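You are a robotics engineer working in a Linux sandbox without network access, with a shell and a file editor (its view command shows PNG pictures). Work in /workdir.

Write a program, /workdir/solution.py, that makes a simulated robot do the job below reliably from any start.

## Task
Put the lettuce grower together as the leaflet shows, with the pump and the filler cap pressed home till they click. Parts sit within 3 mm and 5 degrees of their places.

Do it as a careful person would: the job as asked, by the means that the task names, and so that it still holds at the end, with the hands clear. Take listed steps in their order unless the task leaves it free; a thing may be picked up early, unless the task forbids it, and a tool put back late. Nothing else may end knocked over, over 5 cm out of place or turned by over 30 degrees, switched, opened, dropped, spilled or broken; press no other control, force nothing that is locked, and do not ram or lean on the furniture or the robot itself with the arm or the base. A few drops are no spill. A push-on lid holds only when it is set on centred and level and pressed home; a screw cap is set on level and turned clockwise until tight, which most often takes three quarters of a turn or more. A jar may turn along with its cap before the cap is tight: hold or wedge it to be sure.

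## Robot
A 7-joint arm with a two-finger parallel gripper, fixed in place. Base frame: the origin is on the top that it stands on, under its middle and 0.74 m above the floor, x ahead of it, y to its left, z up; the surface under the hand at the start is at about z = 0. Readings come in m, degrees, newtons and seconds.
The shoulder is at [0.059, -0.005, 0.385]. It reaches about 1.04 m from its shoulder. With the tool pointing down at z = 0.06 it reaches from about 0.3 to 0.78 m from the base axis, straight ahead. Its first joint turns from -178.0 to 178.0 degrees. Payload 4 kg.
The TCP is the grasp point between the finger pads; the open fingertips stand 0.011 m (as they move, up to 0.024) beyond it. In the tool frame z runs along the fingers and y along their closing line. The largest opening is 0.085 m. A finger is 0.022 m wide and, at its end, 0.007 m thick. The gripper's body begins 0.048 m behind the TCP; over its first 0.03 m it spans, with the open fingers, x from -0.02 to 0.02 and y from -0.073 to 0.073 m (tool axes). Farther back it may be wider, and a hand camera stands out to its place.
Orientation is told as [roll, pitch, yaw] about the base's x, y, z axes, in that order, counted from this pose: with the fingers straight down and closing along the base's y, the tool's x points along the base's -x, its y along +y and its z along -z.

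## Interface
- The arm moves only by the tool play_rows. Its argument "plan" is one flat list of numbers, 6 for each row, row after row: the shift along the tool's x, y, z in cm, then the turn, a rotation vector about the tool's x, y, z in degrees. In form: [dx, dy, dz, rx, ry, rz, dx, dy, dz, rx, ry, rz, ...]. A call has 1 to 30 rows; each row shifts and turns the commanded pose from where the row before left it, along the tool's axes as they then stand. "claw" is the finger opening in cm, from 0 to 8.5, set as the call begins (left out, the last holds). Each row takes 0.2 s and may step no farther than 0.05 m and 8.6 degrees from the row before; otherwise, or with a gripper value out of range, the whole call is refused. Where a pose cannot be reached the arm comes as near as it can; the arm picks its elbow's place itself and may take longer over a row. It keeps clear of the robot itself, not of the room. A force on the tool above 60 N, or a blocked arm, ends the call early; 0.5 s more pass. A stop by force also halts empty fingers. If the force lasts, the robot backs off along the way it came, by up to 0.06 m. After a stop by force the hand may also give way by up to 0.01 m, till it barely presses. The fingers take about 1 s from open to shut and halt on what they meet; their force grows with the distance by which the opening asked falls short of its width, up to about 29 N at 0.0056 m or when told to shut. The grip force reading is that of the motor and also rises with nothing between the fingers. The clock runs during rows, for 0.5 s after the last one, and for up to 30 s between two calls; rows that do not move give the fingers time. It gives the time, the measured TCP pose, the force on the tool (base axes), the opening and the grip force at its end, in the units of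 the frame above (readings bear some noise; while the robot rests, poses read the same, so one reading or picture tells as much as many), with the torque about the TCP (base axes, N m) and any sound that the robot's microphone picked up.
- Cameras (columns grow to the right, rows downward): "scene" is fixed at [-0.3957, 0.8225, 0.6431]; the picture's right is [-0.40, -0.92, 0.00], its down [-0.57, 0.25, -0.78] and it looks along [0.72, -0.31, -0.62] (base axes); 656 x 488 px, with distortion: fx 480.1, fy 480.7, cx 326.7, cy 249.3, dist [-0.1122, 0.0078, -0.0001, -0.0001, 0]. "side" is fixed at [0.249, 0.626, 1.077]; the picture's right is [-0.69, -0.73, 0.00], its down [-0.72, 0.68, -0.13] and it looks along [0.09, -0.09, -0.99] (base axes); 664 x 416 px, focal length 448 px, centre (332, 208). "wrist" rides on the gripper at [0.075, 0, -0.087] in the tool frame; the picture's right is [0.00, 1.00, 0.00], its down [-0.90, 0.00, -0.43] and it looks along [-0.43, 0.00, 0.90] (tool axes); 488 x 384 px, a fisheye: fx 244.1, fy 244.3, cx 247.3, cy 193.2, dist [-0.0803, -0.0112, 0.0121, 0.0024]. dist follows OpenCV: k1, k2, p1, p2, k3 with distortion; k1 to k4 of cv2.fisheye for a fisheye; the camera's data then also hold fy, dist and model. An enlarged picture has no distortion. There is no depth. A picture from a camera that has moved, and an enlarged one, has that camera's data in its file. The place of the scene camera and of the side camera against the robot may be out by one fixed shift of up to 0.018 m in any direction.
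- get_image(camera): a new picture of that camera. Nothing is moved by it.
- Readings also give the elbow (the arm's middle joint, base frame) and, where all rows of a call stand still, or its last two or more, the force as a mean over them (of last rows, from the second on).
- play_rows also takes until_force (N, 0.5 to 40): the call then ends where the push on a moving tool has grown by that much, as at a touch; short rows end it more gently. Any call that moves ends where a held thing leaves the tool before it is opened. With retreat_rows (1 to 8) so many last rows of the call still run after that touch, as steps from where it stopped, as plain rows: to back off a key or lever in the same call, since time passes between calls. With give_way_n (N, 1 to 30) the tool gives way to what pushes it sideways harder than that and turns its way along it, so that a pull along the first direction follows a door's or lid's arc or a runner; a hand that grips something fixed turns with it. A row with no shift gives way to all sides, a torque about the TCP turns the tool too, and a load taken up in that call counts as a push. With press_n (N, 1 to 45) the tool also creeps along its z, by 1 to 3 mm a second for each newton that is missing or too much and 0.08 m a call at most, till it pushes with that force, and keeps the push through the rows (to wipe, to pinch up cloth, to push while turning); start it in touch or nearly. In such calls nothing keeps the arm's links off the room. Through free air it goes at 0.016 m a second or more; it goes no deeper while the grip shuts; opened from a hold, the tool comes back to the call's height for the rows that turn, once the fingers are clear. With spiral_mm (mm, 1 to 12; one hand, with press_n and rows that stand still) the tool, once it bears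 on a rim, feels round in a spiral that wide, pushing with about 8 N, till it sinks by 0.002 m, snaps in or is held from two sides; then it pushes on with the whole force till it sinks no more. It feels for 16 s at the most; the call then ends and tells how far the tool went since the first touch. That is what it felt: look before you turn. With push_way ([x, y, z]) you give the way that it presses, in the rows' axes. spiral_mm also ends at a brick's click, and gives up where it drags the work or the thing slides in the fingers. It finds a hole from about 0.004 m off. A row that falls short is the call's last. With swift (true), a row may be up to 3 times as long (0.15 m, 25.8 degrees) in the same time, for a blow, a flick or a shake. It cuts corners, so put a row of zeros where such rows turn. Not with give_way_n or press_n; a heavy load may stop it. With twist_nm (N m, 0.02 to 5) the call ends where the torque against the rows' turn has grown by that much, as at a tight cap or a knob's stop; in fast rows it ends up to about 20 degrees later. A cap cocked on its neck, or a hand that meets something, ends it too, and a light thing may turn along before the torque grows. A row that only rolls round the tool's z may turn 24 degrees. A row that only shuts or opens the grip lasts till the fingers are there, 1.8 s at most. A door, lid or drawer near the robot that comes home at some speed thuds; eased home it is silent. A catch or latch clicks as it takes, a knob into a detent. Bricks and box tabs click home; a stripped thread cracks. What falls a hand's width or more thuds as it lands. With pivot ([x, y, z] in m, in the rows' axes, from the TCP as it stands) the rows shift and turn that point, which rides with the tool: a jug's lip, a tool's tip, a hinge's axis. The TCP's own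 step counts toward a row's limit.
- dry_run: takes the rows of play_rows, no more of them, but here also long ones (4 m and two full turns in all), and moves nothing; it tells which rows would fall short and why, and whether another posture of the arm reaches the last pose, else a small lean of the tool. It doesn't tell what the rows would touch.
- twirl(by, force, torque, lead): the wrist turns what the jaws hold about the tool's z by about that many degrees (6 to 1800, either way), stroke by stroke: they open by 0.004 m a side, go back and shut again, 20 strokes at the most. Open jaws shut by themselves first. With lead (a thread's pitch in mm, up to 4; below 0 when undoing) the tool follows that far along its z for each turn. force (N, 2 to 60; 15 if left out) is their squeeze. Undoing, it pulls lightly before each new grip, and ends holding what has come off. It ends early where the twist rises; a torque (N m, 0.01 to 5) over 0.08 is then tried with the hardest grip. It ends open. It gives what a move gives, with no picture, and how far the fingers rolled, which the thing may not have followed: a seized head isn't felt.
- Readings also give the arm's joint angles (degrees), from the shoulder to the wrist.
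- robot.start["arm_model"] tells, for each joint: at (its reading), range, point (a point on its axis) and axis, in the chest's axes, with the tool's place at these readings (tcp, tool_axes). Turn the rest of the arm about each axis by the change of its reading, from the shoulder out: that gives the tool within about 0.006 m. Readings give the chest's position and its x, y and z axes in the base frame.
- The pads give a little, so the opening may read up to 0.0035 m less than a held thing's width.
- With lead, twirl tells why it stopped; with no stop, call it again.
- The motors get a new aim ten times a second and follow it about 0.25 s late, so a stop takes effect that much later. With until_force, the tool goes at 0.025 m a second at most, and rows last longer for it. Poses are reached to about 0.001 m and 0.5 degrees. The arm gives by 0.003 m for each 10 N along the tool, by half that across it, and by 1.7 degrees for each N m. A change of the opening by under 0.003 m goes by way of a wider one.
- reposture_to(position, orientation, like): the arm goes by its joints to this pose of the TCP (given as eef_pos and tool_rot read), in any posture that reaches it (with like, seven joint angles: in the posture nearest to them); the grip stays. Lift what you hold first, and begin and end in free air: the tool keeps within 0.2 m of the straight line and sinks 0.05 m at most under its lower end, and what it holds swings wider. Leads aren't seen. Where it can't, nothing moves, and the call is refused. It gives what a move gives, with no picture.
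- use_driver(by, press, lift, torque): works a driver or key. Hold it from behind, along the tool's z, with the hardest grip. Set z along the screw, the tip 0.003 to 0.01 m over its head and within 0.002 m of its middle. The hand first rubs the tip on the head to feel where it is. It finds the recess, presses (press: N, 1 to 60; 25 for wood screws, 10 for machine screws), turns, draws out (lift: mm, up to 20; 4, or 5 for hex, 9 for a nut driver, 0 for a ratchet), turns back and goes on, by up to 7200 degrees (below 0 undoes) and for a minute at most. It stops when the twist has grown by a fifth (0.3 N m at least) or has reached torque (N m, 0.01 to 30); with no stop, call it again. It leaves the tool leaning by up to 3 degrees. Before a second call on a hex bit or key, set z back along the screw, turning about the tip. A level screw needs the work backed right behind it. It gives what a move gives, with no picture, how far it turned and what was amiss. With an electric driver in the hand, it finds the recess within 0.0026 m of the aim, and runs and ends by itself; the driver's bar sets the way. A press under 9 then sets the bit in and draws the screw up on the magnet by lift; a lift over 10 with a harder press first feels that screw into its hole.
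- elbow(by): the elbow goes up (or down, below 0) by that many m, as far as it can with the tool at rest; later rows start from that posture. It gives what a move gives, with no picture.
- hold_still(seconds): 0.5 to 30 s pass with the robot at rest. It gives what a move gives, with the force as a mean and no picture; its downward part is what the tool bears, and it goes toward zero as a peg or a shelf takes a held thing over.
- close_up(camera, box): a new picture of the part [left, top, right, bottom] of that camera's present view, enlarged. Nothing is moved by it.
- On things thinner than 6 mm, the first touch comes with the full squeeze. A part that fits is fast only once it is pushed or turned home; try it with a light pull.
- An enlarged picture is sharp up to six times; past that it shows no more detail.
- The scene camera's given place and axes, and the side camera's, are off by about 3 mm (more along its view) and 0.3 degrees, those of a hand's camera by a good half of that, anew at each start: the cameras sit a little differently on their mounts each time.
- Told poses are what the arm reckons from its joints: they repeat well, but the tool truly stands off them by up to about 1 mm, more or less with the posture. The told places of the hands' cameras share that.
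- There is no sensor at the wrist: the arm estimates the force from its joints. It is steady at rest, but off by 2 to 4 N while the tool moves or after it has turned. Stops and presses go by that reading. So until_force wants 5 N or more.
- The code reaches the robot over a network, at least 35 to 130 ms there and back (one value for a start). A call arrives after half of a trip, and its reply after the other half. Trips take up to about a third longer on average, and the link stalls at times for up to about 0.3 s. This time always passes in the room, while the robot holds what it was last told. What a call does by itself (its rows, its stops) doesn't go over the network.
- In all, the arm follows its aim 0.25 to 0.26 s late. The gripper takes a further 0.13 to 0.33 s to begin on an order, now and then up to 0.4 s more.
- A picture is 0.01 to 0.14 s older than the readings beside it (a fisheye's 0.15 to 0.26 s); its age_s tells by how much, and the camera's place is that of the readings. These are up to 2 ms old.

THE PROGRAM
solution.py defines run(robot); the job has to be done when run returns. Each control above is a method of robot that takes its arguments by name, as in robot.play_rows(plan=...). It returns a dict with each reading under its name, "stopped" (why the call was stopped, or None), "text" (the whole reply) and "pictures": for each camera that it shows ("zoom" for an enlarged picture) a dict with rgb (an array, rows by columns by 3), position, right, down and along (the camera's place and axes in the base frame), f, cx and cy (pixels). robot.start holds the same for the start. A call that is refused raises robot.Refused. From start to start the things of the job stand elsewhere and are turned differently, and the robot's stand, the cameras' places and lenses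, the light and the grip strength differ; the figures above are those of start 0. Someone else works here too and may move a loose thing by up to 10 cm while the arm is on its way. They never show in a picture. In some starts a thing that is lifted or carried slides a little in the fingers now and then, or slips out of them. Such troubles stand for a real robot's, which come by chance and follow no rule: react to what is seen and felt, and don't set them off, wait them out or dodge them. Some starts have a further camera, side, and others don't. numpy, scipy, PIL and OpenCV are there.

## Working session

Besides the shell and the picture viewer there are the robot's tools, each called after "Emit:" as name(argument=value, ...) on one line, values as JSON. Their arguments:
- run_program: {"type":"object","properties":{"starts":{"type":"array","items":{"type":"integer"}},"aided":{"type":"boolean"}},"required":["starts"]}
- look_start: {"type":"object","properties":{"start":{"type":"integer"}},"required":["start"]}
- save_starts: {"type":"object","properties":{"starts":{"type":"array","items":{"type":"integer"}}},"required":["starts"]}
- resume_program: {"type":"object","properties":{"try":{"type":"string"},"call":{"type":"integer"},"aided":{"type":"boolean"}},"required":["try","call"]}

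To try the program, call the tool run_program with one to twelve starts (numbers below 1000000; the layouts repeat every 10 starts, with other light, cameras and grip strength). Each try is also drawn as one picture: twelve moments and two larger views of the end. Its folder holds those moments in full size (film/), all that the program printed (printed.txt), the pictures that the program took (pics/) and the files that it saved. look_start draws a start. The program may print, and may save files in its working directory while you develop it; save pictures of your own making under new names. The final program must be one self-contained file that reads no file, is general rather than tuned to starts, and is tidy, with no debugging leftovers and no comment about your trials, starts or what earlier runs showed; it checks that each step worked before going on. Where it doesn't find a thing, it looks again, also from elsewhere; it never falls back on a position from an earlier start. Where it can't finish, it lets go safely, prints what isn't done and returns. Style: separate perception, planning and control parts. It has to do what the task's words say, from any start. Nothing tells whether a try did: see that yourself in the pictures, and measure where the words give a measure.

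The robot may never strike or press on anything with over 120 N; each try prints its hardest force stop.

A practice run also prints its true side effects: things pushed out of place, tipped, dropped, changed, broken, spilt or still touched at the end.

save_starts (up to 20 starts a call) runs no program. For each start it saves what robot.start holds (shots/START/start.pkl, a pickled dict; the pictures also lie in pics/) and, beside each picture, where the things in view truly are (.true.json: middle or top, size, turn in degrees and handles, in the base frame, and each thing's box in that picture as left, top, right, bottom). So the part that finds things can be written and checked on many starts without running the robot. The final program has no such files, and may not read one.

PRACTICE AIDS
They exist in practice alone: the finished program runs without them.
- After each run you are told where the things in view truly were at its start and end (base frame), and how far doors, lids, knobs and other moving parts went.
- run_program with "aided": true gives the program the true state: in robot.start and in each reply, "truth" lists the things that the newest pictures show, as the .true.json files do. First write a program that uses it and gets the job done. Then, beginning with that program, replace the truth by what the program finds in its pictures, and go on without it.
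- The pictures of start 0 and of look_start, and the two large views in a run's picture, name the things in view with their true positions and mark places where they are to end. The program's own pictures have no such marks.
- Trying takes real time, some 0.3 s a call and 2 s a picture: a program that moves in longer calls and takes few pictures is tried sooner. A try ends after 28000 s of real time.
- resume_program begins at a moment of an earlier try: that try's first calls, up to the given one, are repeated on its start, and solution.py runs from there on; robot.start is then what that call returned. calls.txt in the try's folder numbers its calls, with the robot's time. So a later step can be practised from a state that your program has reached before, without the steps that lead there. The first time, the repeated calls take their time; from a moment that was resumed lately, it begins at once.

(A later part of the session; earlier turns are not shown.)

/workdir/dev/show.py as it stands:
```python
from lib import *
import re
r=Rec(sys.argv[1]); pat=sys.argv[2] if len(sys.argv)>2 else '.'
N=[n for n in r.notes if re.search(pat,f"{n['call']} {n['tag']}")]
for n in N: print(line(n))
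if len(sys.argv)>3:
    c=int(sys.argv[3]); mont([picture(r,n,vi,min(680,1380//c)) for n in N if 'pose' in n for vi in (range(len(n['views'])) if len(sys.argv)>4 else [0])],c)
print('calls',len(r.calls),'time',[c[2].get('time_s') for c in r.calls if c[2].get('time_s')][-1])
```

Emit:
run_program(starts=[76,79], aided=true)

```text
start 76: the program ran to its end; ended at 822 s after 530 calls; force stops 0; side effects: none; picture: runs/051_start76/film.png
truly, at the start (base frame, m): grow deck middle [0.138, 0.298, 0.027], turned -90.0 degrees; net basket middle [0.572, 0.203, 0.04], turned -180.0 degrees; seed pod middle [0.567, 0.293, 0.043], turned -180.0 degrees; clear dome middle [0.452, 0.403, 0.031], turned -180.0 degrees; net basket middle [0.652, 0.203, 0.04], turned -180.0 degrees; seed pod middle [0.647, 0.293, 0.043], turned -180.0 degrees; clear dome middle [0.537, 0.403, 0.031], turned -180.0 degrees; net basket middle [0.732, 0.203, 0.04], turned -180.0 degrees; seed pod middle [0.727, 0.293, 0.043], turned -180.0 degrees; clear dome middle [0.622, 0.403, 0.031], turned -180.0 degrees; lamp post middle [0.737, 0.403, 0.122], turned -180.0 degrees; lamp hood middle [-0.012, 0.303, 0.024], turned -90.0 degrees; water pump middle [0.267, 0.398, 0.036], turned -180.0 degrees; filler cap middle [0.347, 0.398, 0.02], turned -180.0 degrees; grower tank middle [0.372, 0.245, 0.051], turned -180.0 degrees; grower board middle [0.362, 0.303, 0.019], turned -180.0 degrees
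truly, at the end (base frame, m): grow deck middle [0.372, 0.258, 0.097], turned -180.0 degrees; net basket middle [0.33, 0.259, 0.082], turned -180.0 degrees; seed pod middle [0.329, 0.258, 0.089], turned -180.0 degrees; clear dome middle [0.33, 0.258, 0.116], turned -180.0 degrees; net basket middle [0.4, 0.259, 0.082], turned -180.0 degrees; seed pod middle [0.399, 0.26, 0.089], turned -180.0 degrees; clear dome middle [0.401, 0.259, 0.116], turned -180.0 degrees; net basket middle [0.47, 0.258, 0.082], turned -180.0 degrees; seed pod middle [0.471, 0.258, 0.089], turned -179.0 degrees; clear dome middle [0.471, 0.259, 0.116], turned -180.0 degrees; lamp post middle [0.372, 0.184, 0.142], turned -180.0 degrees; lamp hood middle [0.372, 0.229, 0.242], turned -180.0 degrees; water pump middle [0.274, 0.258, 0.044], turned -180.0 degrees; filler cap middle [0.267, 0.258, 0.102], turned 180.0 degrees; grower tank middle [0.372, 0.245, 0.051], turned -180.0 degrees; grower board middle [0.362, 0.303, 0.019], turned -180.0 degrees
31 Setback with the pump: forced
84 Setback with the deck: forced
134 Setback with the filler cap: forced
177 Setback with the basket: forced
256 Setback with the pod: forced
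340 Setback with the dome: forced
433 Setback with the post: forced
post twist [0.  0.  2.4 0.  4.  0. ]
494 Setback with the hood: forced
The grower is put together.

start 79: the program ran to its end; ended at 979 s after 598 calls; force stops 0; side effects: none; picture: runs/051_start79/film.png
truly, at the start (base frame, m): grow deck middle [0.088, 0.448, 0.027], turned -90.0 degrees; net basket middle [0.522, 0.353, 0.04], turned -180.0 degrees; seed pod middle [0.517, 0.443, 0.043], turned -180.0 degrees; clear dome middle [0.402, 0.553, 0.031], turned -180.0 degrees; net basket middle [0.602, 0.353, 0.04], turned -180.0 degrees; seed pod middle [0.597, 0.443, 0.043], turned -180.0 degrees; clear dome middle [0.487, 0.553, 0.031], turned -180.0 degrees; net basket middle [0.682, 0.353, 0.04], turned -180.0 degrees; seed pod middle [0.677, 0.443, 0.043], turned -180.0 degrees; clear dome middle [0.572, 0.553, 0.031], turned -180.0 degrees; lamp post middle [0.687, 0.553, 0.122], turned -180.0 degrees; lamp hood middle [-0.062, 0.453, 0.024], turned -90.0 degrees; water pump middle [0.217, 0.548, 0.036], turned -180.0 degrees; filler cap middle [0.297, 0.548, 0.02], turned -180.0 degrees; grower leaflet middle [0.388, 0.099, 0.133], turned 173.0 degrees; grower tank middle [0.322, 0.395, 0.051], turned -180.0 degrees
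truly, at the end (base frame, m): grow deck middle [0.32, 0.405, 0.097], turned 179.0 degrees; net basket middle [0.348, 0.404, 0.082], turned 179.0 degrees; seed pod middle [0.347, 0.404, 0.089], turned 179.0 degrees; clear dome middle [0.417, 0.402, 0.116], turned 174.0 degrees; net basket middle [0.279, 0.405, 0.082], turned -172.0 degrees; seed pod middle [0.279, 0.406, 0.089], turned 179.0 degrees; clear dome middle [0.279, 0.405, 0.116], turned 179.0 degrees; net basket middle [0.417, 0.403, 0.082], turned -177.0 degrees; seed pod middle [0.416, 0.402, 0.089], turned 156.0 degrees; clear dome middle [0.349, 0.404, 0.116], turned 179.0 degrees; lamp post middle [0.319, 0.332, 0.142], turned 179.0 degrees; lamp hood middle [0.32, 0.377, 0.242], turned 179.0 degrees; water pump middle [0.222, 0.407, 0.044], turned 163.0 degrees; filler cap middle [0.215, 0.407, 0.102], turned 180.0 degrees; grower tank middle [0.32, 0.393, 0.051], turned 179.0 degrees; grower board middle [0.312, 0.453, 0.019], turned -180.0 degrees
33 Setback with the pump: forced
80 Setback with the deck: the deck has left the fingers
134 Setback with the filler cap: forced
177 Setback with the basket: forced
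256 Setback with the pod: forced
338 Setback with the dome: forced
430 Setback with the post: forced
post twist [ 0.   0.  -3.9  0.   3.2  0. ]
510 Setback with the post: the post does not go into its place
post twist [0.  0.  5.8 0.  0.2 0. ]
565 Setback with the hood: forced
The grower is put together.
```

```bash
cd /workdir/dev; python3 show.py 051_start76 '^4[4-8][0-9] .*(post|insert|socket)' | grep -v rough | cut -c1-130; echo; python3 show.py 051_start79 '^(4[3-9][0-9]|5[0-4][0-9]) .*(post|insert|socket|set down)' | grep -v rough| cut -c1-130; python3 show.py 051_start79 '^([6-9][0-9]|10[0-9]) ' | grep -v "rough\|firm" | cut -c1-150
```

```text
 450 refind post       s0.88 f0.85 v0.55 err [-1.1 -0.5  0. ] y0.7 tilt 0.0/0
 456 between post      s0.80 f0.89 v1.00 err [-1.1 -0.5  0. ] y0.7 tilt 0.0/0
 462 firm post         s0.63 f0.47 v0.59 err [-4.8 -0.4  1.6] y0.1 tilt 0.4/4 d [2.1 0.4 0. ]
 462 held post         s0.82 f0.61 v0.57 err [-0.7 -0.5  0.7] y0.2 tilt 4.4/4 d [14.7 -0.2 -0.6]
 463 socket tank       s0.87 f0.77 v1.00 err [-1.3 -0.1 -0. ] y-0.0 tilt 0.0/0 d [-0.1  0.2  0. ]
 466 firm post         s0.82 f0.68 v0.57 err [-1.  -1.1  0.8] y0.2 tilt 0.4/0 d [-0.6 -0.2  0. ]
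 466 held post         s0.82 f0.63 v0.56 err [ 0.2 -1.1  0.4] y0.2 tilt 0.3/0 d [-0.5 -0.2 -0.5]
 467 socket tank       s0.90 f0.87 v0.71 err [-1.4  0.2 -0. ] y0.0 tilt 0.0/0 d [0.  0.5 0. ]
 472 insert: proud 0.9 F [0.4, -1.0, -0.2] click False
 480 verify post       s0.87 f0.77 v0.48 err [-1.6 -0.5  0.5] y-0.2 tilt 0.1/0 d [ 0.  -0.7  0.5]
calls 529 time 821.8

 430 socket tank       s0.97 f0.96 v0.79 err [-0.7  0.3  0. ] y-0.4 tilt 0.0/0 d [0.7 0.7 0. ]
 438 set down: -0.5 [-1.0, 1.6, 0.5]
 447 refind post       s0.84 f0.85 v0.55 err [-0.2 -0.2  0. ] y-0.4 tilt 0.0/0
 453 between post      s0.84 f0.88 v1.00 err [-0.2 -0.1  0. ] y-0.4 tilt 0.0/0
 459 firm post         s0.78 f0.30 v0.56 err [-0.3  0.3 -5.2] y0.7 tilt 0.4/3 d [ 3.4 -0.3  0. ]
 459 held post         s0.82 f0.60 v0.52 err [ 0.8  0.3 -1.1] y0.7 tilt 1.7/3 d [ 7.1 -0.5  4.1]
 460 socket tank       s0.94 f0.91 v0.81 err [-0.7  0.   0. ] y-0.4 tilt 0.0/0 d [1.1 0.6 0. ]
 464 insert: proud 44.6 F [0.1, 0.9, 0.4] click False
 468 firm post         s0.82 f0.50 v0.52 err [2.5 0.3 0.5] y0.0 tilt 0.3/3 d [ 3.6 -0.3 -0. ]
 468 held post         s0.87 f0.59 v0.52 err [1.5 0.3 1.9] y-0.0 tilt 2.1/3 d [ 6.1 -0.3  1.5]
 469 socket tank       s0.89 f0.84 v0.81 err [-0.7 -0.2  0. ] y-0.3 tilt 0.0/0 d [1.  0.7 0. ]
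 473 insert: proud 49.1 F [-1.6, -1.1, -2.4] click False
 477 firm post         s0.86 f0.78 v0.51 err [5.8 0.6 1.1] y0.6 tilt 0.5/3 d [ 2.4 -0.1 -0. ]
 477 held post         s0.89 f0.70 v0.51 err [4.  0.6 3.4] y0.6 tilt 0.7/3 d [ 1.5 -0.1  2.3]
 478 socket tank       s0.90 f0.84 v0.76 err [-0.6 -0.1  0. ] y-0.3 tilt 0.0/0 d [0.9 0.7 0. ]
 482 insert: proud 33.2 F [2.1, 0.8, -2.6] click False
 486 firm post         s0.85 f0.82 v0.50 err [5.2 0.8 1.1] y0.2 tilt 0.5/3 d [ 0.5  0.1 -0. ]
 486 held post         s0.85 f0.79 v0.50 err [4.3 0.8 3.7] y0.2 tilt 0.7/3 d [-0.7  0.1  2.6]
 487 socket tank       s0.92 f0.88 v0.73 err [-0.  0.  0.] y-0.2 tilt 0.0/0 d [1.  0.9 0. ]
 491 insert: proud 30.0 F [0.6, 0.7, -2.2] click False
 495 firm post         s0.80 f0.77 v0.51 err [4.8 0.6 1.3] y-0.2 tilt 0.3/3 d [-1.1  0.2  0. ]
 495 held post         s0.85 f0.82 v0.51 err [3.1 0.5 3.8] y-0.2 tilt 0.4/3 d [-2.2  0.3  2.5]
 496 socket tank       s0.88 f0.80 v0.71 err [-0.5 -0.5  0. ] y-0.4 tilt 0.0/0 d [0.7 0.7 0. ]
 500 insert: proud 51.9 F [-1.9, 0.7, 1.5] click False
 504 firm post         s0.83 f0.66 v0.52 err [ 5.2  0.5 -0.8] y-0.3 tilt 0.1/3 d [0.7 0.3 0. ]
 504 held post         s0.87 f0.65 v0.51 err [2.6 0.4 1.6] y-0.3 tilt 0.9/3 d [-0.3  0.3  2.4]
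 505 socket tank       s1.00 f1.00 v0.80 err [-0.2 -0.4  0. ] y-0.5 tilt 0.0/0 d [0.9 0.8 0. ]
 509 insert: proud 25.5 F [0.9, 0.3, -1.4] click False
 518 set down: -0.1 [0.1, 1.0, 0.5]
 527 refind post       s0.78 f0.74 v0.55 err [-0.7  0.3  0. ] y0.4 tilt 0.0/0
 533 between post      s0.74 f0.82 v1.00 err [-0.7  0.3  0. ] y0.4 tilt 0.0/0
 539 firm post         s0.85 f0.81 v0.53 err [-2.5  0.5  7.6] y0.3 tilt 0.1/0 d [-2.7 -0.4 -0. ]
 539 held post         s0.85 f0.71 v0.55 err [-0.3  0.5  0.1] y0.4 tilt 0.3/0 d [ 0.3 -0.5 -7.5]
 540 socket tank       s1.00 f1.00 v0.77 err [-0.2 -1.   0. ] y-0.5 tilt 0.0/0 d [1.  0.4 0. ]
 544 insert: proud 7.9 F [-1.8, 0.1, -2.2] click False
calls 597 time 978.9
  61 event: play_rows heard=snap stopped=None w=0.04 at=[0.224, 0.4086, 0.0618]
  61 insert: proud -0.3 F [-2.0, -2.6, 11.0] click True
  64 verify pump       s0.64 f0.15 v1.00 err [-0.2 -0.  -1.9] y0.0 tilt 0.7/0 d [-0.   0.3 -1.9]
  68 base tank         s0.83 f0.83 v0.85 err [-0.6 -0.3  0. ] y0.1 tilt 0.0/0
  72 refind deck       s0.89 f0.68 v0.80 err [-0.7 -0.4  0. ] y-0.0 tilt 0.0/0
  78 between deck      s0.86 f0.78 v0.53 err [-0.8 -0.1  0. ] y-0.0 tilt 0.0/0
  80 event: play_rows heard=None stopped=stopped in row 7: the held thing left the tool; the commanded pose is now the measured one w=0.0 at=[0.054, 0
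  80 mishap: the deck has left the fingers
  92 guess deck        s0.86 f0.84 v1.00 err [-1.   0.6  0. ] y0.3 tilt 0.0/0
  96 found deck        s0.91 f0.90 v0.99 err [-0.2 -0.1  0. ] y0.3 tilt 0.0/0
 100 base tank         s0.83 f0.84 v0.98 err [-0.6 -0.2  0. ] y-0.0 tilt 0.0/0
 102 refind deck       s0.88 f0.75 v0.78 err [ 0.2 -0.4  0. ] y0.4 tilt 0.0/0
 108 between deck      s0.92 f0.86 v0.52 err [-0.2 -0.1  0. ] y0.5 tilt 0.0/0
calls 597 time 978.9
```

```bash
cd /workdir && cat build.sh && wc -l src/*.py
```

```text
#!/bin/sh
# ./build.sh shim [exp] -> dev build; ./build.sh -> final (notes stripped)
cd /workdir
cat src/a_kit.py src/b_perception.py src/c_planning.py src/d_control.py > solution.py
if [ -z "$1" ]; then sed -i '/^ *note(/d' solution.py; fi
for f in "$@"; do cat dev/$f.py >> solution.py; done
python3 -m py_compile solution.py
   384 src/a_kit.py
   578 src/b_perception.py
   636 src/c_planning.py
   794 src/d_control.py
  2392 total
```

```bash
cd /workdir && cat src/a_kit.py src/c_planning.py
```

```text
"""Assembles the lettuce grower in the order of its leaflet.

The file has four parts: geometry and the kit's shapes, perception (wrist
camera), planning (grips, postures, paths) and control (moves and the job).
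Lengths are in mm, angles in degrees and poses in the base frame unless noted.
"""
import copy
import itertools
from dataclasses import dataclass, field, replace

import cv2
import numpy as np
from scipy.spatial import ConvexHull
from scipy.spatial.transform import Rotation


# =============================================================================
# Geometry
# =============================================================================

UP = np.array([0.0, 0.0, 1.0])
FINGERS_DOWN = np.diag([-1.0, 1.0, -1.0])


def rotation(vector):
    return Rotation.from_rotvec(vector, degrees=True).as_matrix()


def rotation_vector(matrix):
    return Rotation.from_matrix(matrix).as_rotvec(degrees=True)


def unit(vectors):
    return vectors / (np.linalg.norm(vectors, axis=-1, keepdims=True) + 1e-12)


def wrap(angle, period=360.0):
    return (angle + period / 2) % period - period / 2


def bearing(vector):
    return np.degrees(np.arctan2(vector[1], vector[0]))


def ramp(values, low, high):
    return np.clip((values - low) / (high - low), 0.0, 1.0)


class Pose:
    """A rigid placement: axes R (as columns) and origin p."""

    def __init__(self, R=np.eye(3), p=(0, 0, 0)):
        self.R = np.array(R, float)
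        self.p = np.array(p, float)

    @staticmethod
    def level(x, y, z, yaw=0.0):
        return Pose(rotation(yaw * UP), (x, y, z))

    def __matmul__(self, other):
        R = self.R @ other.R
        return Pose(1.5 * R - 0.5 * R @ R.T @ R, self.apply(other.p))   # keeps the axes square

    def apply(self, points):
        return np.asarray(points, float) @ self.R.T + self.p

    def inverse(self):
        return Pose(self.R.T, -self.p @ self.R)

    def moved(self, shift):
        return Pose(self.R, self.p + shift)

    def at_height(self, z):
        return Pose(self.R, (self.p[0], self.p[1], z))

    def nudged(self, frame, twist):
        """This pose, shifted by twist[:3] and turned by twist[3:] in the given frame."""
        return frame @ Pose(rotation(twist[3:]), twist[:3]) @ frame.inverse() @ self

    def apart(self, other):
        """The distance and the angle to another pose."""
        return (np.linalg.norm(self.p - other.p),
                np.linalg.norm(rotation_vector(self.R.T @ other.R)))

    @property
    def yaw(self):
        return np.degrees(np.arctan2(-self.R[0, 1], self.R[1, 1]))

    @property
    def tilt(self):
        return np.degrees(np.arccos(np.clip(self.R[2, 2], -1, 1)))


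def hand_axes(yaw, lean=0.0):
    """Tool axes; a positive lean tips the fingers away from the camera's side."""
    return rotation(yaw * UP) @ rotation([0, -lean, 0]) @ FINGERS_DOWN


def tipped(heading, tilt):
    """The axes of a part whose top is tipped towards a heading."""
    return rotation(heading * UP) @ rotation([0, tilt, 0])


class Boxes:
    """A set of oriented boxes, for clearance and line-of-sight tests."""

    def __init__(self, R, centre, half):
        self.R, self.centre, self.half = R, centre, half

    @staticmethod
    def of(extents):
        """Boxes from rows of (x0, x1, y0, y1, z0, z1)."""
        ends = np.array(extents, float).reshape(-1, 3, 2)
        return Boxes(np.tile(np.eye(3), (len(ends), 1, 1)), ends.mean(2),
                     np.abs(ends[..., 1] - ends[..., 0]) / 2)

    def at(self, pose):
        return Boxes(pose.R @ self.R, pose.apply(self.centre), self.half)

    def __add__(self, other):
        return Boxes(np.concatenate([self.R, other.R]),
                     np.concatenate([self.centre, other.centre]),
                     np.concatenate([self.half, other.half]))

    def corners(self):
        signs = np.array(list(itertools.product((-1, 1), repeat=3)))
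        return np.vstack([centre + signs * half @ R.T
                          for R, centre, half in zip(self.R, self.centre, self.half)])

    def lowest(self):
        return (self.centre[:, 2] - (np.abs(self.R[:, 2]) * self.half).sum(1)).min()

    def gap(self, other, enough=60.0):
        """The least separation from the other boxes (negative where they overlap)."""
        offset = other.centre[None] - self.centre[:, None]
        bulk = np.linalg.norm(self.half, axis=1)[:, None] + np.linalg.norm(other.half, axis=1)
        i, j = np.nonzero(np.linalg.norm(offset, axis=2) < bulk + enough)
        if not len(i):
            return enough
        a, b = self.R[i].transpose(0, 2, 1), other.R[j].transpose(0, 2, 1)
        crossed = np.cross(a[:, :, None], b[:, None]).reshape(-1, 9, 3)
        crossed = unit(crossed) * (np.linalg.norm(crossed, axis=2, keepdims=True) > 1e-3)
        axes = np.concatenate([a, b, crossed], axis=1)
        gaps = (np.abs(axes @ offset[i, j][..., None])
                - np.abs(axes @ self.R[i]) @ self.half[i][..., None]
                - np.abs(axes @ other.R[j]) @ other.half[j][..., None])[..., 0]
        gaps[~axes.any(2)] = -np.inf
        return min(enough, gaps.max(1).min())

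    def hide(self, eye, points):
        """Which of the points have a box between them and the eye."""
        hidden = np.zeros(len(points), bool)
        rays = points - eye
        for R, centre, half in zip(self.R, self.centre, self.half):
            origin, way = (eye - centre) @ R, rays @ R + 1e-9
            a, b = (-half - origin) / way, (half - origin) / way
            enter, leave = np.minimum(a, b).max(1), np.maximum(a, b).min(1)
            hidden |= (enter < leave) & (enter < 1) & (leave > 0)
        return hidden


NO_BOXES = Boxes.of([])


# =============================================================================
# The robot's hand and stand, and the kit
# =============================================================================

MAX_OPENING = 85.0
CAMERA_IN_HAND = np.array([75.0, 0.0, -87.0])
MAST_AXIS, MAST_RADIUS = np.array([-55.0, 175.0]), 32.0
STAND = Boxes.of([(-92, 122, -122, 222, 60, 102), (-88, -22, 142, 208, 60, 1200),
                  (-10, 130, -70, 70, 0, 450)])
WRIST_AND_CAMERA = Boxes.of([(-43, 43, -45, 45, -320, -95), (35, 98, -45, 45, -160, -85)])
BOARD_TOP = 12.0


def fingertip(width):
    """How far the fingertips stand beyond the TCP at this opening."""
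    return 24.0 - 57.2 + np.sqrt(57.2 ** 2 - (width / 2 - 4.6) ** 2)


def finger_boxes(width):
    """The fingers and the palm, in the tool frame."""
    half, tip = width / 2, fingertip(width)
    boxes = [(-37, 37, -38, 38, -100, -65)]
    for side in (-1, 1):
        boxes += [(-11, 11, side * half, side * (half + 7.5), tip - 38, tip),
                  (-14, 14, side * (half + 1), side * (half + 16), tip - 48, tip - 20),
                  (-20, 20, side * (half + 1), side * min(half + 36, 73), tip - 72, tip - 48),
                  (-20, 20, side * half / 2, side * (half / 2 + 55), -95, tip - 60)]
    return Boxes.of(boxes)


def hand_boxes(width):
    """The whole hand, in the tool frame."""
    return finger_boxes(width) + WRIST_AND_CAMERA


def circle(radius, z, x=0.0):
    angle = np.linspace(0, 2 * np.pi, 48, endpoint=False)
    return np.stack([x + radius * np.cos(angle), radius * np.sin(angle), np.full(48, z)], 1)


def oblong(half_x, half_y, radius, z, x=0.0, y=0.0):
    corners = []
    for quarter, (sx, sy) in enumerate([(1, 1), (-1, 1), (-1, -1), (1, -1)]):
        angle = (quarter + np.linspace(0, 1, 7)) * np.pi / 2
        corners.append(np.stack([x + sx * (half_x - radius) + radius * np.cos(angle),
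                                 y + sy * (half_y - radius) + radius * np.sin(angle),
                                 np.full(7, z)], 1))
    return np.vstack(corners)


# Cues weigh the logarithms of red, green and blue; each is higher inside an outline than outside.
BLUER, GREENER, PALER = (-1, 0, 1), (-1, 1.6, -0.6), (0, 0, 1)
DARKER, DULLER, BROWNER = (-0.33, -0.33, -0.33), (-1, 0, 0), (0.5, -1, -0.5)
ANY_EDGE = None


class Outline:
    """A convex feature whose silhouette shows as an edge of the given cue."""

    def __init__(self, cue, *curves):
        self.cue = cue
        self.points = np.vstack(curves)
        self.breadth = np.ptp(self.points, axis=0)[:2].min()
        self.merges_with = []


def joined(*outlines):
    """Outlines of the pieces of one body, which show no edge where they overlap."""
    for outline in outlines:
        outline.merges_with = [other for other in outlines if other is not outline]
    return list(outlines)


@dataclass(eq=False)
class Kind:
    """A kind of part, described in its own frame: origin at its foot, z up."""
    name: str
    colour: str
    size: tuple                 # half length, half width and height of its main body
    outlines: list
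    solid: Boxes
    swatch: np.ndarray          # points on it that have its colour
    period: float = 0.0         # the turn after which it looks the same; 0 if it is round
    width: float = 0.0          # its width between the fingers
    pinch: tuple = (0, 0, 0)    # where the fingertips end
    grip_yaws: tuple = ()       # yaws of the hand against the part, if it is not round
    leans: tuple = (0, 10, -10, 18, -18, 25, -25)
    holds: tuple = ()           # pinch, yaw and width of grips that can move it but not fit it
    entry: float = 0.0          # how far its foot goes past the mouth of its place
    clicks: bool = False
    lying: float = 0.0          # its tilt when it lies on its side; 0 if it cannot
    fallen: list = None         # its outlines when it does not stand upright
    waists: tuple = ()          # heights at which it is then gripped
    mouth: Outline = None       # what alone tells that it is upside down

    def __post_init__(self):
        self.fallen = self.fallen or self.outlines
        self.points = (self.solid.corners() if self.period
                       else np.vstack([0 * UP, *(outline.points for outline in self.fallen)]))
        self.middle = self.size[2] / 2 * UP

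    def stands(self, pose):
        return pose.tilt < (25 if self.lying else 60)

    def outlines_at(self, pose):
        return self.outlines if self.stands(pose) else self.fallen

    def has_heading(self, pose):
        """Whether a turn about the vertical changes how the part looks."""
        return bool(self.period) or 25 < pose.tilt < 155

    def shift(self, a, b):
        """How far apart two poses of it are, in mm or, for a turn, in degrees that matter as much."""
        distance = np.linalg.norm(a.apply(self.middle) - b.apply(self.middle))
        return max(distance, a.apart(b)[1] * (1 if self.period else 0.3))

    def flipped(self, pose):
        return pose @ Pose(rotation([180, 0, 0]), 2 * self.middle)

    def lowest(self, pose):
        return pose.apply(self.points)[:, 2].min()

    def resting(self, axes, spot):
        """The pose with these axes that has its middle over a spot and touches the level there."""
        pose = Pose(axes, spot - axes @ self.middle)
        return pose.moved((spot[2] - self.lowest(pose)) * UP)


HOLES = (42.0, -28.0, -98.0)
SOCKET_Y = 75.0
SOCKET = Outline(PALER, oblong(17, 13, 4, 71, y=SOCKET_Y))

TANK = Kind(
    "tank", "white", (140, 62, 78), period=360,
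    outlines=[Outline(PALER, oblong(140, 62, 18, 78)),
              Outline(DARKER, oblong(137, 59, 15, 78)),
              SOCKET,
              Outline(BLUER, circle(24.5, 17, x=98), circle(24.5, 4, x=98))],
    solid=Boxes.of([(-140, 140, 58, 62, 0, 76), (-140, 140, -62, -58, 0, 76),
                    (136, 140, -62, 62, 0, 76), (-140, -136, -62, 62, 0, 76),
                    (-17, 17, 62, 88, 0, 70)]),
    swatch=oblong(90, 35, 10, 40))
DECK = Kind(
    "deck", "grey", (140, 62, 12), period=360,
    outlines=[Outline(DULLER, oblong(140, 62, 18, 11.7), oblong(140, 62, 18, 8)),
              Outline(GREENER, oblong(27.5, 2.5, 1, 30.5, 7.3, -43),
                      oblong(29, 3.8, 2, 29, 7.3, -43), oblong(29, 3.8, 2, 12, 7.3, -43))]
    + [Outline(ANY_EDGE, circle(19, 12, x=x)) for x in HOLES],
    solid=Boxes.of([(-140, 140, -62, 62, 0, 10), (-22, 36, -47, -39, 10, 30),
                    (92, 118, -13, 13, 10, 24)]),
    swatch=oblong(125, 28, 10, 12),
    width=8, pinch=(7, -43, 13.5), grip_yaws=(180, 0), leans=(0, 10, -10), entry=8,
    holds=(((7, -43, 22), 90, 58),))
HOOD = Kind(
    "hood", "white", (112, 22, 25), period=360,
    outlines=[Outline(PALER, oblong(112, 22.2, 9, 25)),
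              Outline(ANY_EDGE, oblong(16, 12, 3, 24.5, y=SOCKET_Y))]
    + [Outline(DARKER, oblong(1.4, 11.6, 1.3, 25.2, x=12.5 * (i + 0.5))) for i in range(-8, 8)],
    solid=Boxes.of([(-115, 115, -25, 25, 0, 24), (-17, 17, 25, 88, 0, 24)]),
    swatch=np.vstack([oblong(105, 17, 4, 25), oblong(10, 24, 8, 24, y=56)]),
    width=34, pinch=(0, 38, 3), grip_yaws=(90, -90), leans=(0, 10, -10), entry=21,
    holds=(((-45, 0, 9), 0, 50), ((45, 0, 9), 0, 50)))
POST = Kind(
    "post", "metal", (12, 8, 220), period=180,
    outlines=[Outline(ANY_EDGE, oblong(11.9, 7.9, 1.8, 0), oblong(11.9, 7.9, 1.8, 218.3),
                      oblong(10.4, 6.4, 0.5, 220.4))],
    solid=Boxes.of([(-12, 12, -8, 8, 0, 220)]), swatch=circle(4, 220),
    width=16, pinch=(0, 0, 168), grip_yaws=(0, 180), leans=(25, 32, 39, 45), entry=51,
    lying=90, waists=(172,))
PUMP = Kind(
    "pump", "blue", (20, 20, 36),
    outlines=[Outline(BLUER, circle(20, 31.5), circle(16, 36)),
              Outline(DULLER, circle(20, 2.3), circle(20, 31.5), circle(16, 36))],
    solid=Boxes.of([(-20, 20, -20, 20, 0, 36), (-5, 5, -5, 5, 36, 48)]), swatch=circle(13, 36),
    width=40, pinch=(0, 0, 20), leans=(0, 10), entry=9, clicks=True,
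    lying=90, waists=(20,),
    fallen=joined(Outline(DULLER, circle(19.7, 2.3), circle(19.7, 31.5), circle(16, 35)),
                  Outline(DULLER, circle(5, 36), circle(5, 48))))
CAP = Kind(
    "filler cap", "blue", (17.4, 17.4, 16),
    outlines=[Outline(BLUER, circle(17.4, 14.3), circle(17.1, 15.8)),
              Outline(DULLER, circle(17.4, 1), circle(17.4, 14.3), circle(17.1, 15.8))],
    solid=Boxes.of([(-17, 17, -17, 17, 0, 16)]), swatch=circle(11, 16),
    width=35, pinch=(0, 0, 3.5), leans=(0, 10, 18), entry=12, clicks=True,
    lying=90, waists=(15, 1), mouth=Outline(DARKER, circle(14.8, 0)),
    fallen=[Outline(cue, circle(17.4, 0), circle(17.4, 15.8)) for cue in (BLUER, DULLER)])
BASKET = Kind(
    "basket", "green", (24, 24, 55),
    outlines=[Outline(DARKER, circle(16.9, 55.4)),
              Outline(GREENER, circle(24, 40.3), circle(24, 43.5), circle(19.4, 55.4))],
    solid=Boxes.of([(-17, 17, -17, 17, 0, 39), (-24, 24, -24, 24, 39, 42),
                    (-20, 20, -20, 20, 42, 54)]),
    swatch=circle(18, 52),
    width=40, pinch=(0, 0, 44.5), entry=38,
    lying=75, waists=(39,),
    fallen=joined(Outline(GREENER, circle(12, 0), circle(17.5, 40)),
                  Outline(GREENER, circle(24, 40.3), circle(24, 42.5)),
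                  Outline(GREENER, circle(20, 43), circle(19.8, 55))))
< truncated lines 363-702 >
...d.waists,
                                                    (7, 2, -3) if kind.period else (7,)):
            axes = hand_axes(yaw, lean)
            pose = Pose(axes, waist * UP - (fingertip(width) - depth) * axes[:, 2])
            yield Grip(pose, width, cost=30 * abs(part.pose.R[2] @ axes[:, 1]) - depth / 2)


def lifting_grips(part):
    """More grips on a lying part, across it or from end to end, by which to lay it elsewhere."""
    kind, length = part.kind, np.ptp(part.kind.points[:, 2])
    for grip in side_grips(part):
        for shift in (0, length / 2 - kind.waists[0], length / 4 - kind.waists[0]):
            if shift == 0 or kind is not POST:
                yield Grip(grip.pose.moved(shift * UP), grip.width, grip.cost + abs(shift) / 5)
    for spin, roll in itertools.product(SPINS, (-90, 90)) if length < MAX_OPENING - 10 else ():
        axes = rotation(spin * UP) @ rotation([roll, 0, 0])
        yield Grip(Pose(axes, length / 2 * UP - (fingertip(length) - 7) * axes[:, 2]), length, cost=6)


def spun(pose, grip, yaws):
    """A part's pose, spun about its own axis so that the grip has each of these yaws in it."""
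    return [pose @ Pose.level(0, 0, 0, yaw - grip.yaw) for yaw in yaws]


def seatings(kind, seat, grip):
    """The poses of a part in its seat that look the same but lead to other poses of the tool."""
    if kind.period:
        return [seat @ Pose.level(0, 0, 0, turn) for turn in np.arange(0, 360, kind.period)]
    return spun(seat, grip, SPINS)


def room_for(kind, pose, grip, spare, obstacles):
    """The least clearance of the hand as it comes down to a part and shuts; below 0 if it has none."""
    tool, floor = pose @ grip.pose, kind.lowest(pose)
    if abs(tool.R[2, 1]) > (0.3 if kind.lying else 0.8) or tool.tilt < 117:
        return -np.inf
    if (finger_boxes(grip.width).at(tool).lowest() < floor + 1
            or WRIST_AND_CAMERA.at(tool).lowest() < floor + 12):
        return -np.inf
    opening = min(MAX_OPENING, grip.width + spare)
    hand = hand_boxes(opening)
    swept = Boxes.of([(-11, 11, side * grip.width / 2, side * opening / 2, -15, fingertip(grip.width))
                      for side in (-1, 1)])
    return min(swept.at(tool).gap(obstacles, 8),
               *(hand.at(tool.moved(rise * UP)).gap(obstacles, 8) for rise in (0, 30, 70)))


def pose_key(pose):
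    return *(pose.p.round() + 0), *(pose.R.round(2) + 0).flat


def pairings(world, part, grips, goals, tool, fits=False):
    """Handlings by these grips to any of their goals that have room at both ends, the best first."""
    kind, obstacles = part.kind, world.obstacles(part) + BOARD.at(world.first_tank)
    options, rooms = [], {}
    for grip in grips:
        pick = part.pose @ grip.pose
        pick_room = room_for(kind, part.pose, grip, grip.spare, obstacles)
        if -20 < pick_room <= -1:
            grip = replace(grip, cost=grip.cost + 8, spare=10)
            pick_room = room_for(kind, part.pose, grip, grip.spare, obstacles)
        for goal in goals(grip.pose) if pick_room > -1 else ():
            place = goal @ grip.pose
            key = pose_key(place)
            if key not in rooms:
                rooms[key] = room_for(kind, goal, grip, RELEASE, obstacles)
            if rooms[key] > -1:
                cost = (grip.cost + (8 - pick_room) ** 2 / 3 - rooms[key]
                        + 0.08 * abs(wrap(place.yaw - pick.yaw))
                        + 0.03 * abs(wrap(pick.yaw - tool.yaw))
                        + (0.06 * abs(wrap(place.yaw - world.tank.yaw - 180)) if fits
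                           else 0.1 * (180 - min(pick.tilt, place.tilt))))
                options.append((cost, Handling(grip, pick, place, fits)))
    return [handling for _, handling in sorted(options, key=lambda option: option[0])]


def rests(world, part, tilt):
    """Poses at a given tilt in which a part can be left on the board with room round it."""
    kind, obstacles = part.kind, world.obstacles(part)
    poses = [kind.resting(tipped(world.tank.yaw + heading, tilt), spot)
             for spot in world.free_spots(part) for heading in SPINS[::2]]
    return [pose for pose in poses if kind.solid.at(pose).gap(obstacles) > 15]


def parking_places(world, tool, width):
    """Poses on the board at which the hand can leave what it holds, the least turn first."""
    part, grip = world.held, Grip(world.in_hand.inverse(), width)
    obstacles = world.obstacles() + BOARD.at(world.first_tank)
    return sorted((pose for pose in rests(world, part, 0)
                   if room_for(part.kind, pose, grip, RELEASE, obstacles) > -1),
                  key=lambda pose: tool.apart(pose @ grip.pose)[1])


def ways_to_fit(world, part, seat, tool):
    kind = part.kind
    grips = (top_grips(part) if kind.stands(part.pose)
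             else side_grips(part, kind.leans) if kind is POST else ())
    return pairings(world, part, grips, lambda grip: seatings(kind, seat, grip), tool, fits=True)


def ways_to_stand(world, part, tool):
    kind = part.kind
    if kind is POST:
        return []
    poses = rests(world, part, 0)
    if kind.period:
        return pairings(world, part, [*top_grips(part), *moving_grips(part)], lambda grip: poses, tool)
    return pairings(world, part, top_grips(part) if kind.stands(part.pose) else side_grips(part),
                    lambda grip: [spun(pose, grip, [0])[0] for pose in poses], tool)


def ways_to_lay(world, part, tool):
    kind = part.kind
    if kind.stands(part.pose) or not kind.lying:
        return []
    poses = rests(world, part, kind.lying)
    if not kind.has_heading(part.pose):
        return pairings(world, part, side_grips(part),
                        lambda grip: [goal for pose in poses for goal in spun(pose, grip, (0, 180))],
                        tool)
    spin = Pose.level(0, 0, 0, bearing(part.pose.R[2] * (-1, 1, 1)))
    poses = [pose @ spin for pose in poses]
    return pairings(world, part, lifting_grips(part), lambda grip: poses, tool)


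def within_reach(kinematics, kind, candidates):
    """Those handlings for both ends of which the arm has a posture."""
    verdicts = {}

    def reachable(pose, top):
        key = pose_key(pose)
        if key not in verdicts:
            postures = (kinematics.posture(pose.at_height(top), swivel) for swivel in SWIVELS)
            verdicts[key] = any(joints is not None and kinematics.solve(joints, pose) is not None
                                for joints in postures)
        return verdicts[key]

    for handling in candidates:
        ends = handling.pick, handling.place
        hang = max(end.p[2] - kind.lowest(end @ handling.grip.pose.inverse()) for end in ends)
        top = max(150 + hang, handling.place.p[2] + aiming_height(kind) + 8)
        if all(reachable(end, top) for end in ends):
            yield handling


def arc(start, goal, turn):
    """Poses from start to goal on a curve round the robot, with the tool turning by turn."""
    sweep_angle = wrap(azimuth(goal.p) - azimuth(start.p))
    rest = rotation_vector(start.R.T @ rotation(-turn * UP) @ goal.R)
    count = int(max(1, np.linalg.norm(goal.p - start.p) / 25, abs(turn) / 8, np.linalg.norm(rest) / 6))
    return [Pose(rotation(t * turn * UP) @ start.R @ rotation(t * rest),
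                 polar(azimuth(start.p) + t * sweep_angle,
                       (1 - t) * radius(start.p) + t * radius(goal.p),
                       (1 - t) * start.p[2] + t * goal.p[2]))
            for t in np.linspace(0, 1, count + 1)]


def way_out(start, body, obstacles):
    """The poses that take a body, if need be, from under something to where it can rise."""
    above = obstacles.centre[:, 2] - obstacles.half[:, 2] > body.at(start).lowest() + 25
    roofs = Boxes(obstacles.R[above], obstacles.centre[above], obstacles.half[above])

    def headroom(pose):
        return min(body.at(pose.moved(rise * UP)).gap(roofs, 12) for rise in range(15, 121, 15))

    if headroom(start) > min(3, body.at(start).gap(roofs, 12) - 1):
        return [start]
    lifted = start.moved(8 * UP)
    for distance, angle in itertools.product(range(20, 161, 15), range(0, 360, 30)):
        way = rotation(angle * UP)[:, 0]
        if headroom(lifted.moved(distance * way)) >= 10 and all(
                body.at(lifted.moved(step * way)).gap(obstacles, 12) > 2
                for step in range(10, distance + 1, 10)):
            return [start, lifted, lifted.moved(distance * way)]
    return [start]


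def crossing(start, goal, turn, heights, body, obstacles):
    """The lowest clear curve from over start to over goal; None if there is none."""
    for z in heights:
        poses = arc(start.at_height(max(z, start.p[2])), goal.at_height(max(z, goal.p[2])), turn)
        if all(body.at(pose).lowest() > CROSSING_HEIGHT and body.at(pose).gap(obstacles, 15) >= 12
               for pose in poses):
            return poses
    return None


@dataclass
class Trip:
    """The legs of a path and, if the posture has to change first, where and to what."""
    legs: list
    end_joints: np.ndarray
    station: Pose = None
    station_joints: np.ndarray = None


def plan_route(kinematics, joints, start, goal, body, obstacles):
    """A trip up, across and down that the arm can follow from its posture; or None."""
    exits = way_out(start, body, obstacles)
    sweep_angle = wrap(azimuth(goal.p) - azimuth(start.p))
    turn = wrap(joints[6] + goal.yaw - start.yaw - sweep_angle) - joints[6] + sweep_angle
    for floor in sorted({goal.p[2], min(start.p[2], goal.p[2])}, reverse=True):
        poses = crossing(exits[-1], goal, turn, np.arange(floor, 520, 12), body, obstacles)
        end_joints = poses and kinematics.track(joints, [*exits, *poses, goal])
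        if end_joints is not None:
            return Trip([[pose] for pose in exits[1:]] + [poses[:1], poses[1:], [goal]], end_joints)
    return None


def station_near(goal, reach):
    """A pose high over everything, at a given reach, on the way to or from a goal."""
    return Pose(goal.R, polar(azimuth(goal.p), reach, max(CRUISE_HEIGHT, goal.p[2])))


def trips(kinematics, joints, start, goal, body, obstacles):
    """Clear ways to a goal: directly, then by way of stations where the posture is changed."""
    direct = plan_route(kinematics, joints, start, goal, body, obstacles)
    if direct:
        yield direct
    for reach, swivel in itertools.product((np.clip(radius(goal.p), 380, 560), 470), SWIVELS):
        station = station_near(goal, reach)
        posture = kinematics.posture(station, swivel)
        trip = posture is not None and plan_route(kinematics, posture, station, goal, body, obstacles)
        if trip:
            yield Trip(trip.legs, trip.end_joints, station, posture)


def can_carry(kinematics, world, part, handling, joints):
    """Whether the arm, from its posture over a part, can take it and bring it to its place."""
    kind, pick, place = part.kind, handling.pick, handling.place
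    over_place = place.moved(aiming_height(kind) * UP)
    joints = kinematics.track(joints, [pick.moved(hover_height(kind) * UP), pick])
    carry = joints is not None and plan_route(
        kinematics, joints, pick, over_place,
        laden_hand(kind, handling.grip.pose.inverse(), handling.grip.width), world.obstacles(part))
    return bool(carry) and kinematics.track(carry.end_joints, [over_place, place]) is not None


def first_doable(kinematics, world, part, candidates, joints, start, width):
    """The first of the handlings that the arm can go through, with a trip to it; or None."""
    for handling in itertools.islice(candidates, 16):
        hover = handling.pick.moved(hover_height(part.kind) * UP)
        body = hand_boxes(max(width, handling.grip.opening))
        for trip in trips(kinematics, joints, start, hover, body, world.obstacles()):
            if can_carry(kinematics, world, part, handling, trip.end_joints):
                return handling, trip
    return None


def plan_fetch(kinematics, world, part, seat, joints, start, width):
    """How to fit a part; failing that, how to stand it or lay it more handily; or None.

    Without a seat the part is only to be stood out of the way.
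    """
    def options(tool):
        yield ways_to_fit(world, part, seat, tool) if seat else []
        yield ways_to_stand(world, part, tool)
        yield ways_to_lay(world, part, tool)

    def leads_on(handling):
        rest = handling.rest
        stands = part.kind.stands(rest)
        if handling.fits or stands and not seat:
            return True
        key = (*rest.apply(part.kind.middle).round(-1), *rest.R[:, 2].round(1))
        if key not in verdicts and len(verdicts) < 25:
            before, part.pose = part.pose, rest
            verdicts[key] = any(any(within_reach(kinematics, part.kind, ways[:60]))
                                for ways in itertools.islice(options(handling.place), 2 - stands))
            part.pose = before
        return verdicts.get(key)

    for ways in options(start):
        verdicts = {}
        ways = filter(leads_on, within_reach(kinematics, part.kind, ways))
        plan = first_doable(kinematics, world, part, ways, joints, start, width)
        if plan:
            return plan
    return None


def plan_rise(kinematics, joints, start, body, obstacles):
    """Legs of a path up to cruising height, drawing the hand in where the arm is stretched."""
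    for reach in (np.clip(radius(start.p), 380, 600), 470):
        trip = plan_route(kinematics, joints, start, station_near(start, reach), body, obstacles)
        if trip:
            return trip.legs
    exits = way_out(start, body, obstacles)
    return [[pose] for pose in (*exits[1:], exits[-1].moved(90 * UP), station_near(start, 470))]


def in_fingers(seen, grip):
    """A part's pose in the tool once the pads have squared and centred it, from its pose before."""
    planned = grip.pose.inverse()
    pinch = grip.pose.apply(fingertip(grip.width) * UP)
    return planned.moved((seen.apply(pinch) - planned.apply(pinch)) * (1, 0, 1))


def as_it_settles(kind, seat):
    """A part's pose in its seat once it is let go: the hood sags a little on its post."""
    if kind is HOOD:
        return seat.nudged(seat @ Pose(p=(0, SOCKET_Y, 0)), (0, 0, 0, 3.5, 0, 0))
    return seat


def seated_tool(kind, seat, grip, yaw):
    """The tool's pose, with about this yaw, at which a part held by this grip is in its seat."""
    if not kind.period:
        return seat @ Pose.level(0, 0, 0, yaw - (seat @ grip).yaw) @ grip
    return min((pose @ grip for pose in seatings(kind, seat, grip)),
               key=lambda tool: abs(wrap(tool.yaw - yaw)))


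def viewpoint(target, yaw, height):
    """A pose, fingers down, from which the wrist camera has a target in mid-picture."""
    axes = hand_axes(yaw)
    ahead = 0.3 * (height - CAMERA_IN_HAND[2] - target[2]) - CAMERA_IN_HAND[0]
    return Pose(axes, np.append(target[:2], height) + ahead * axes[:, 0])
```

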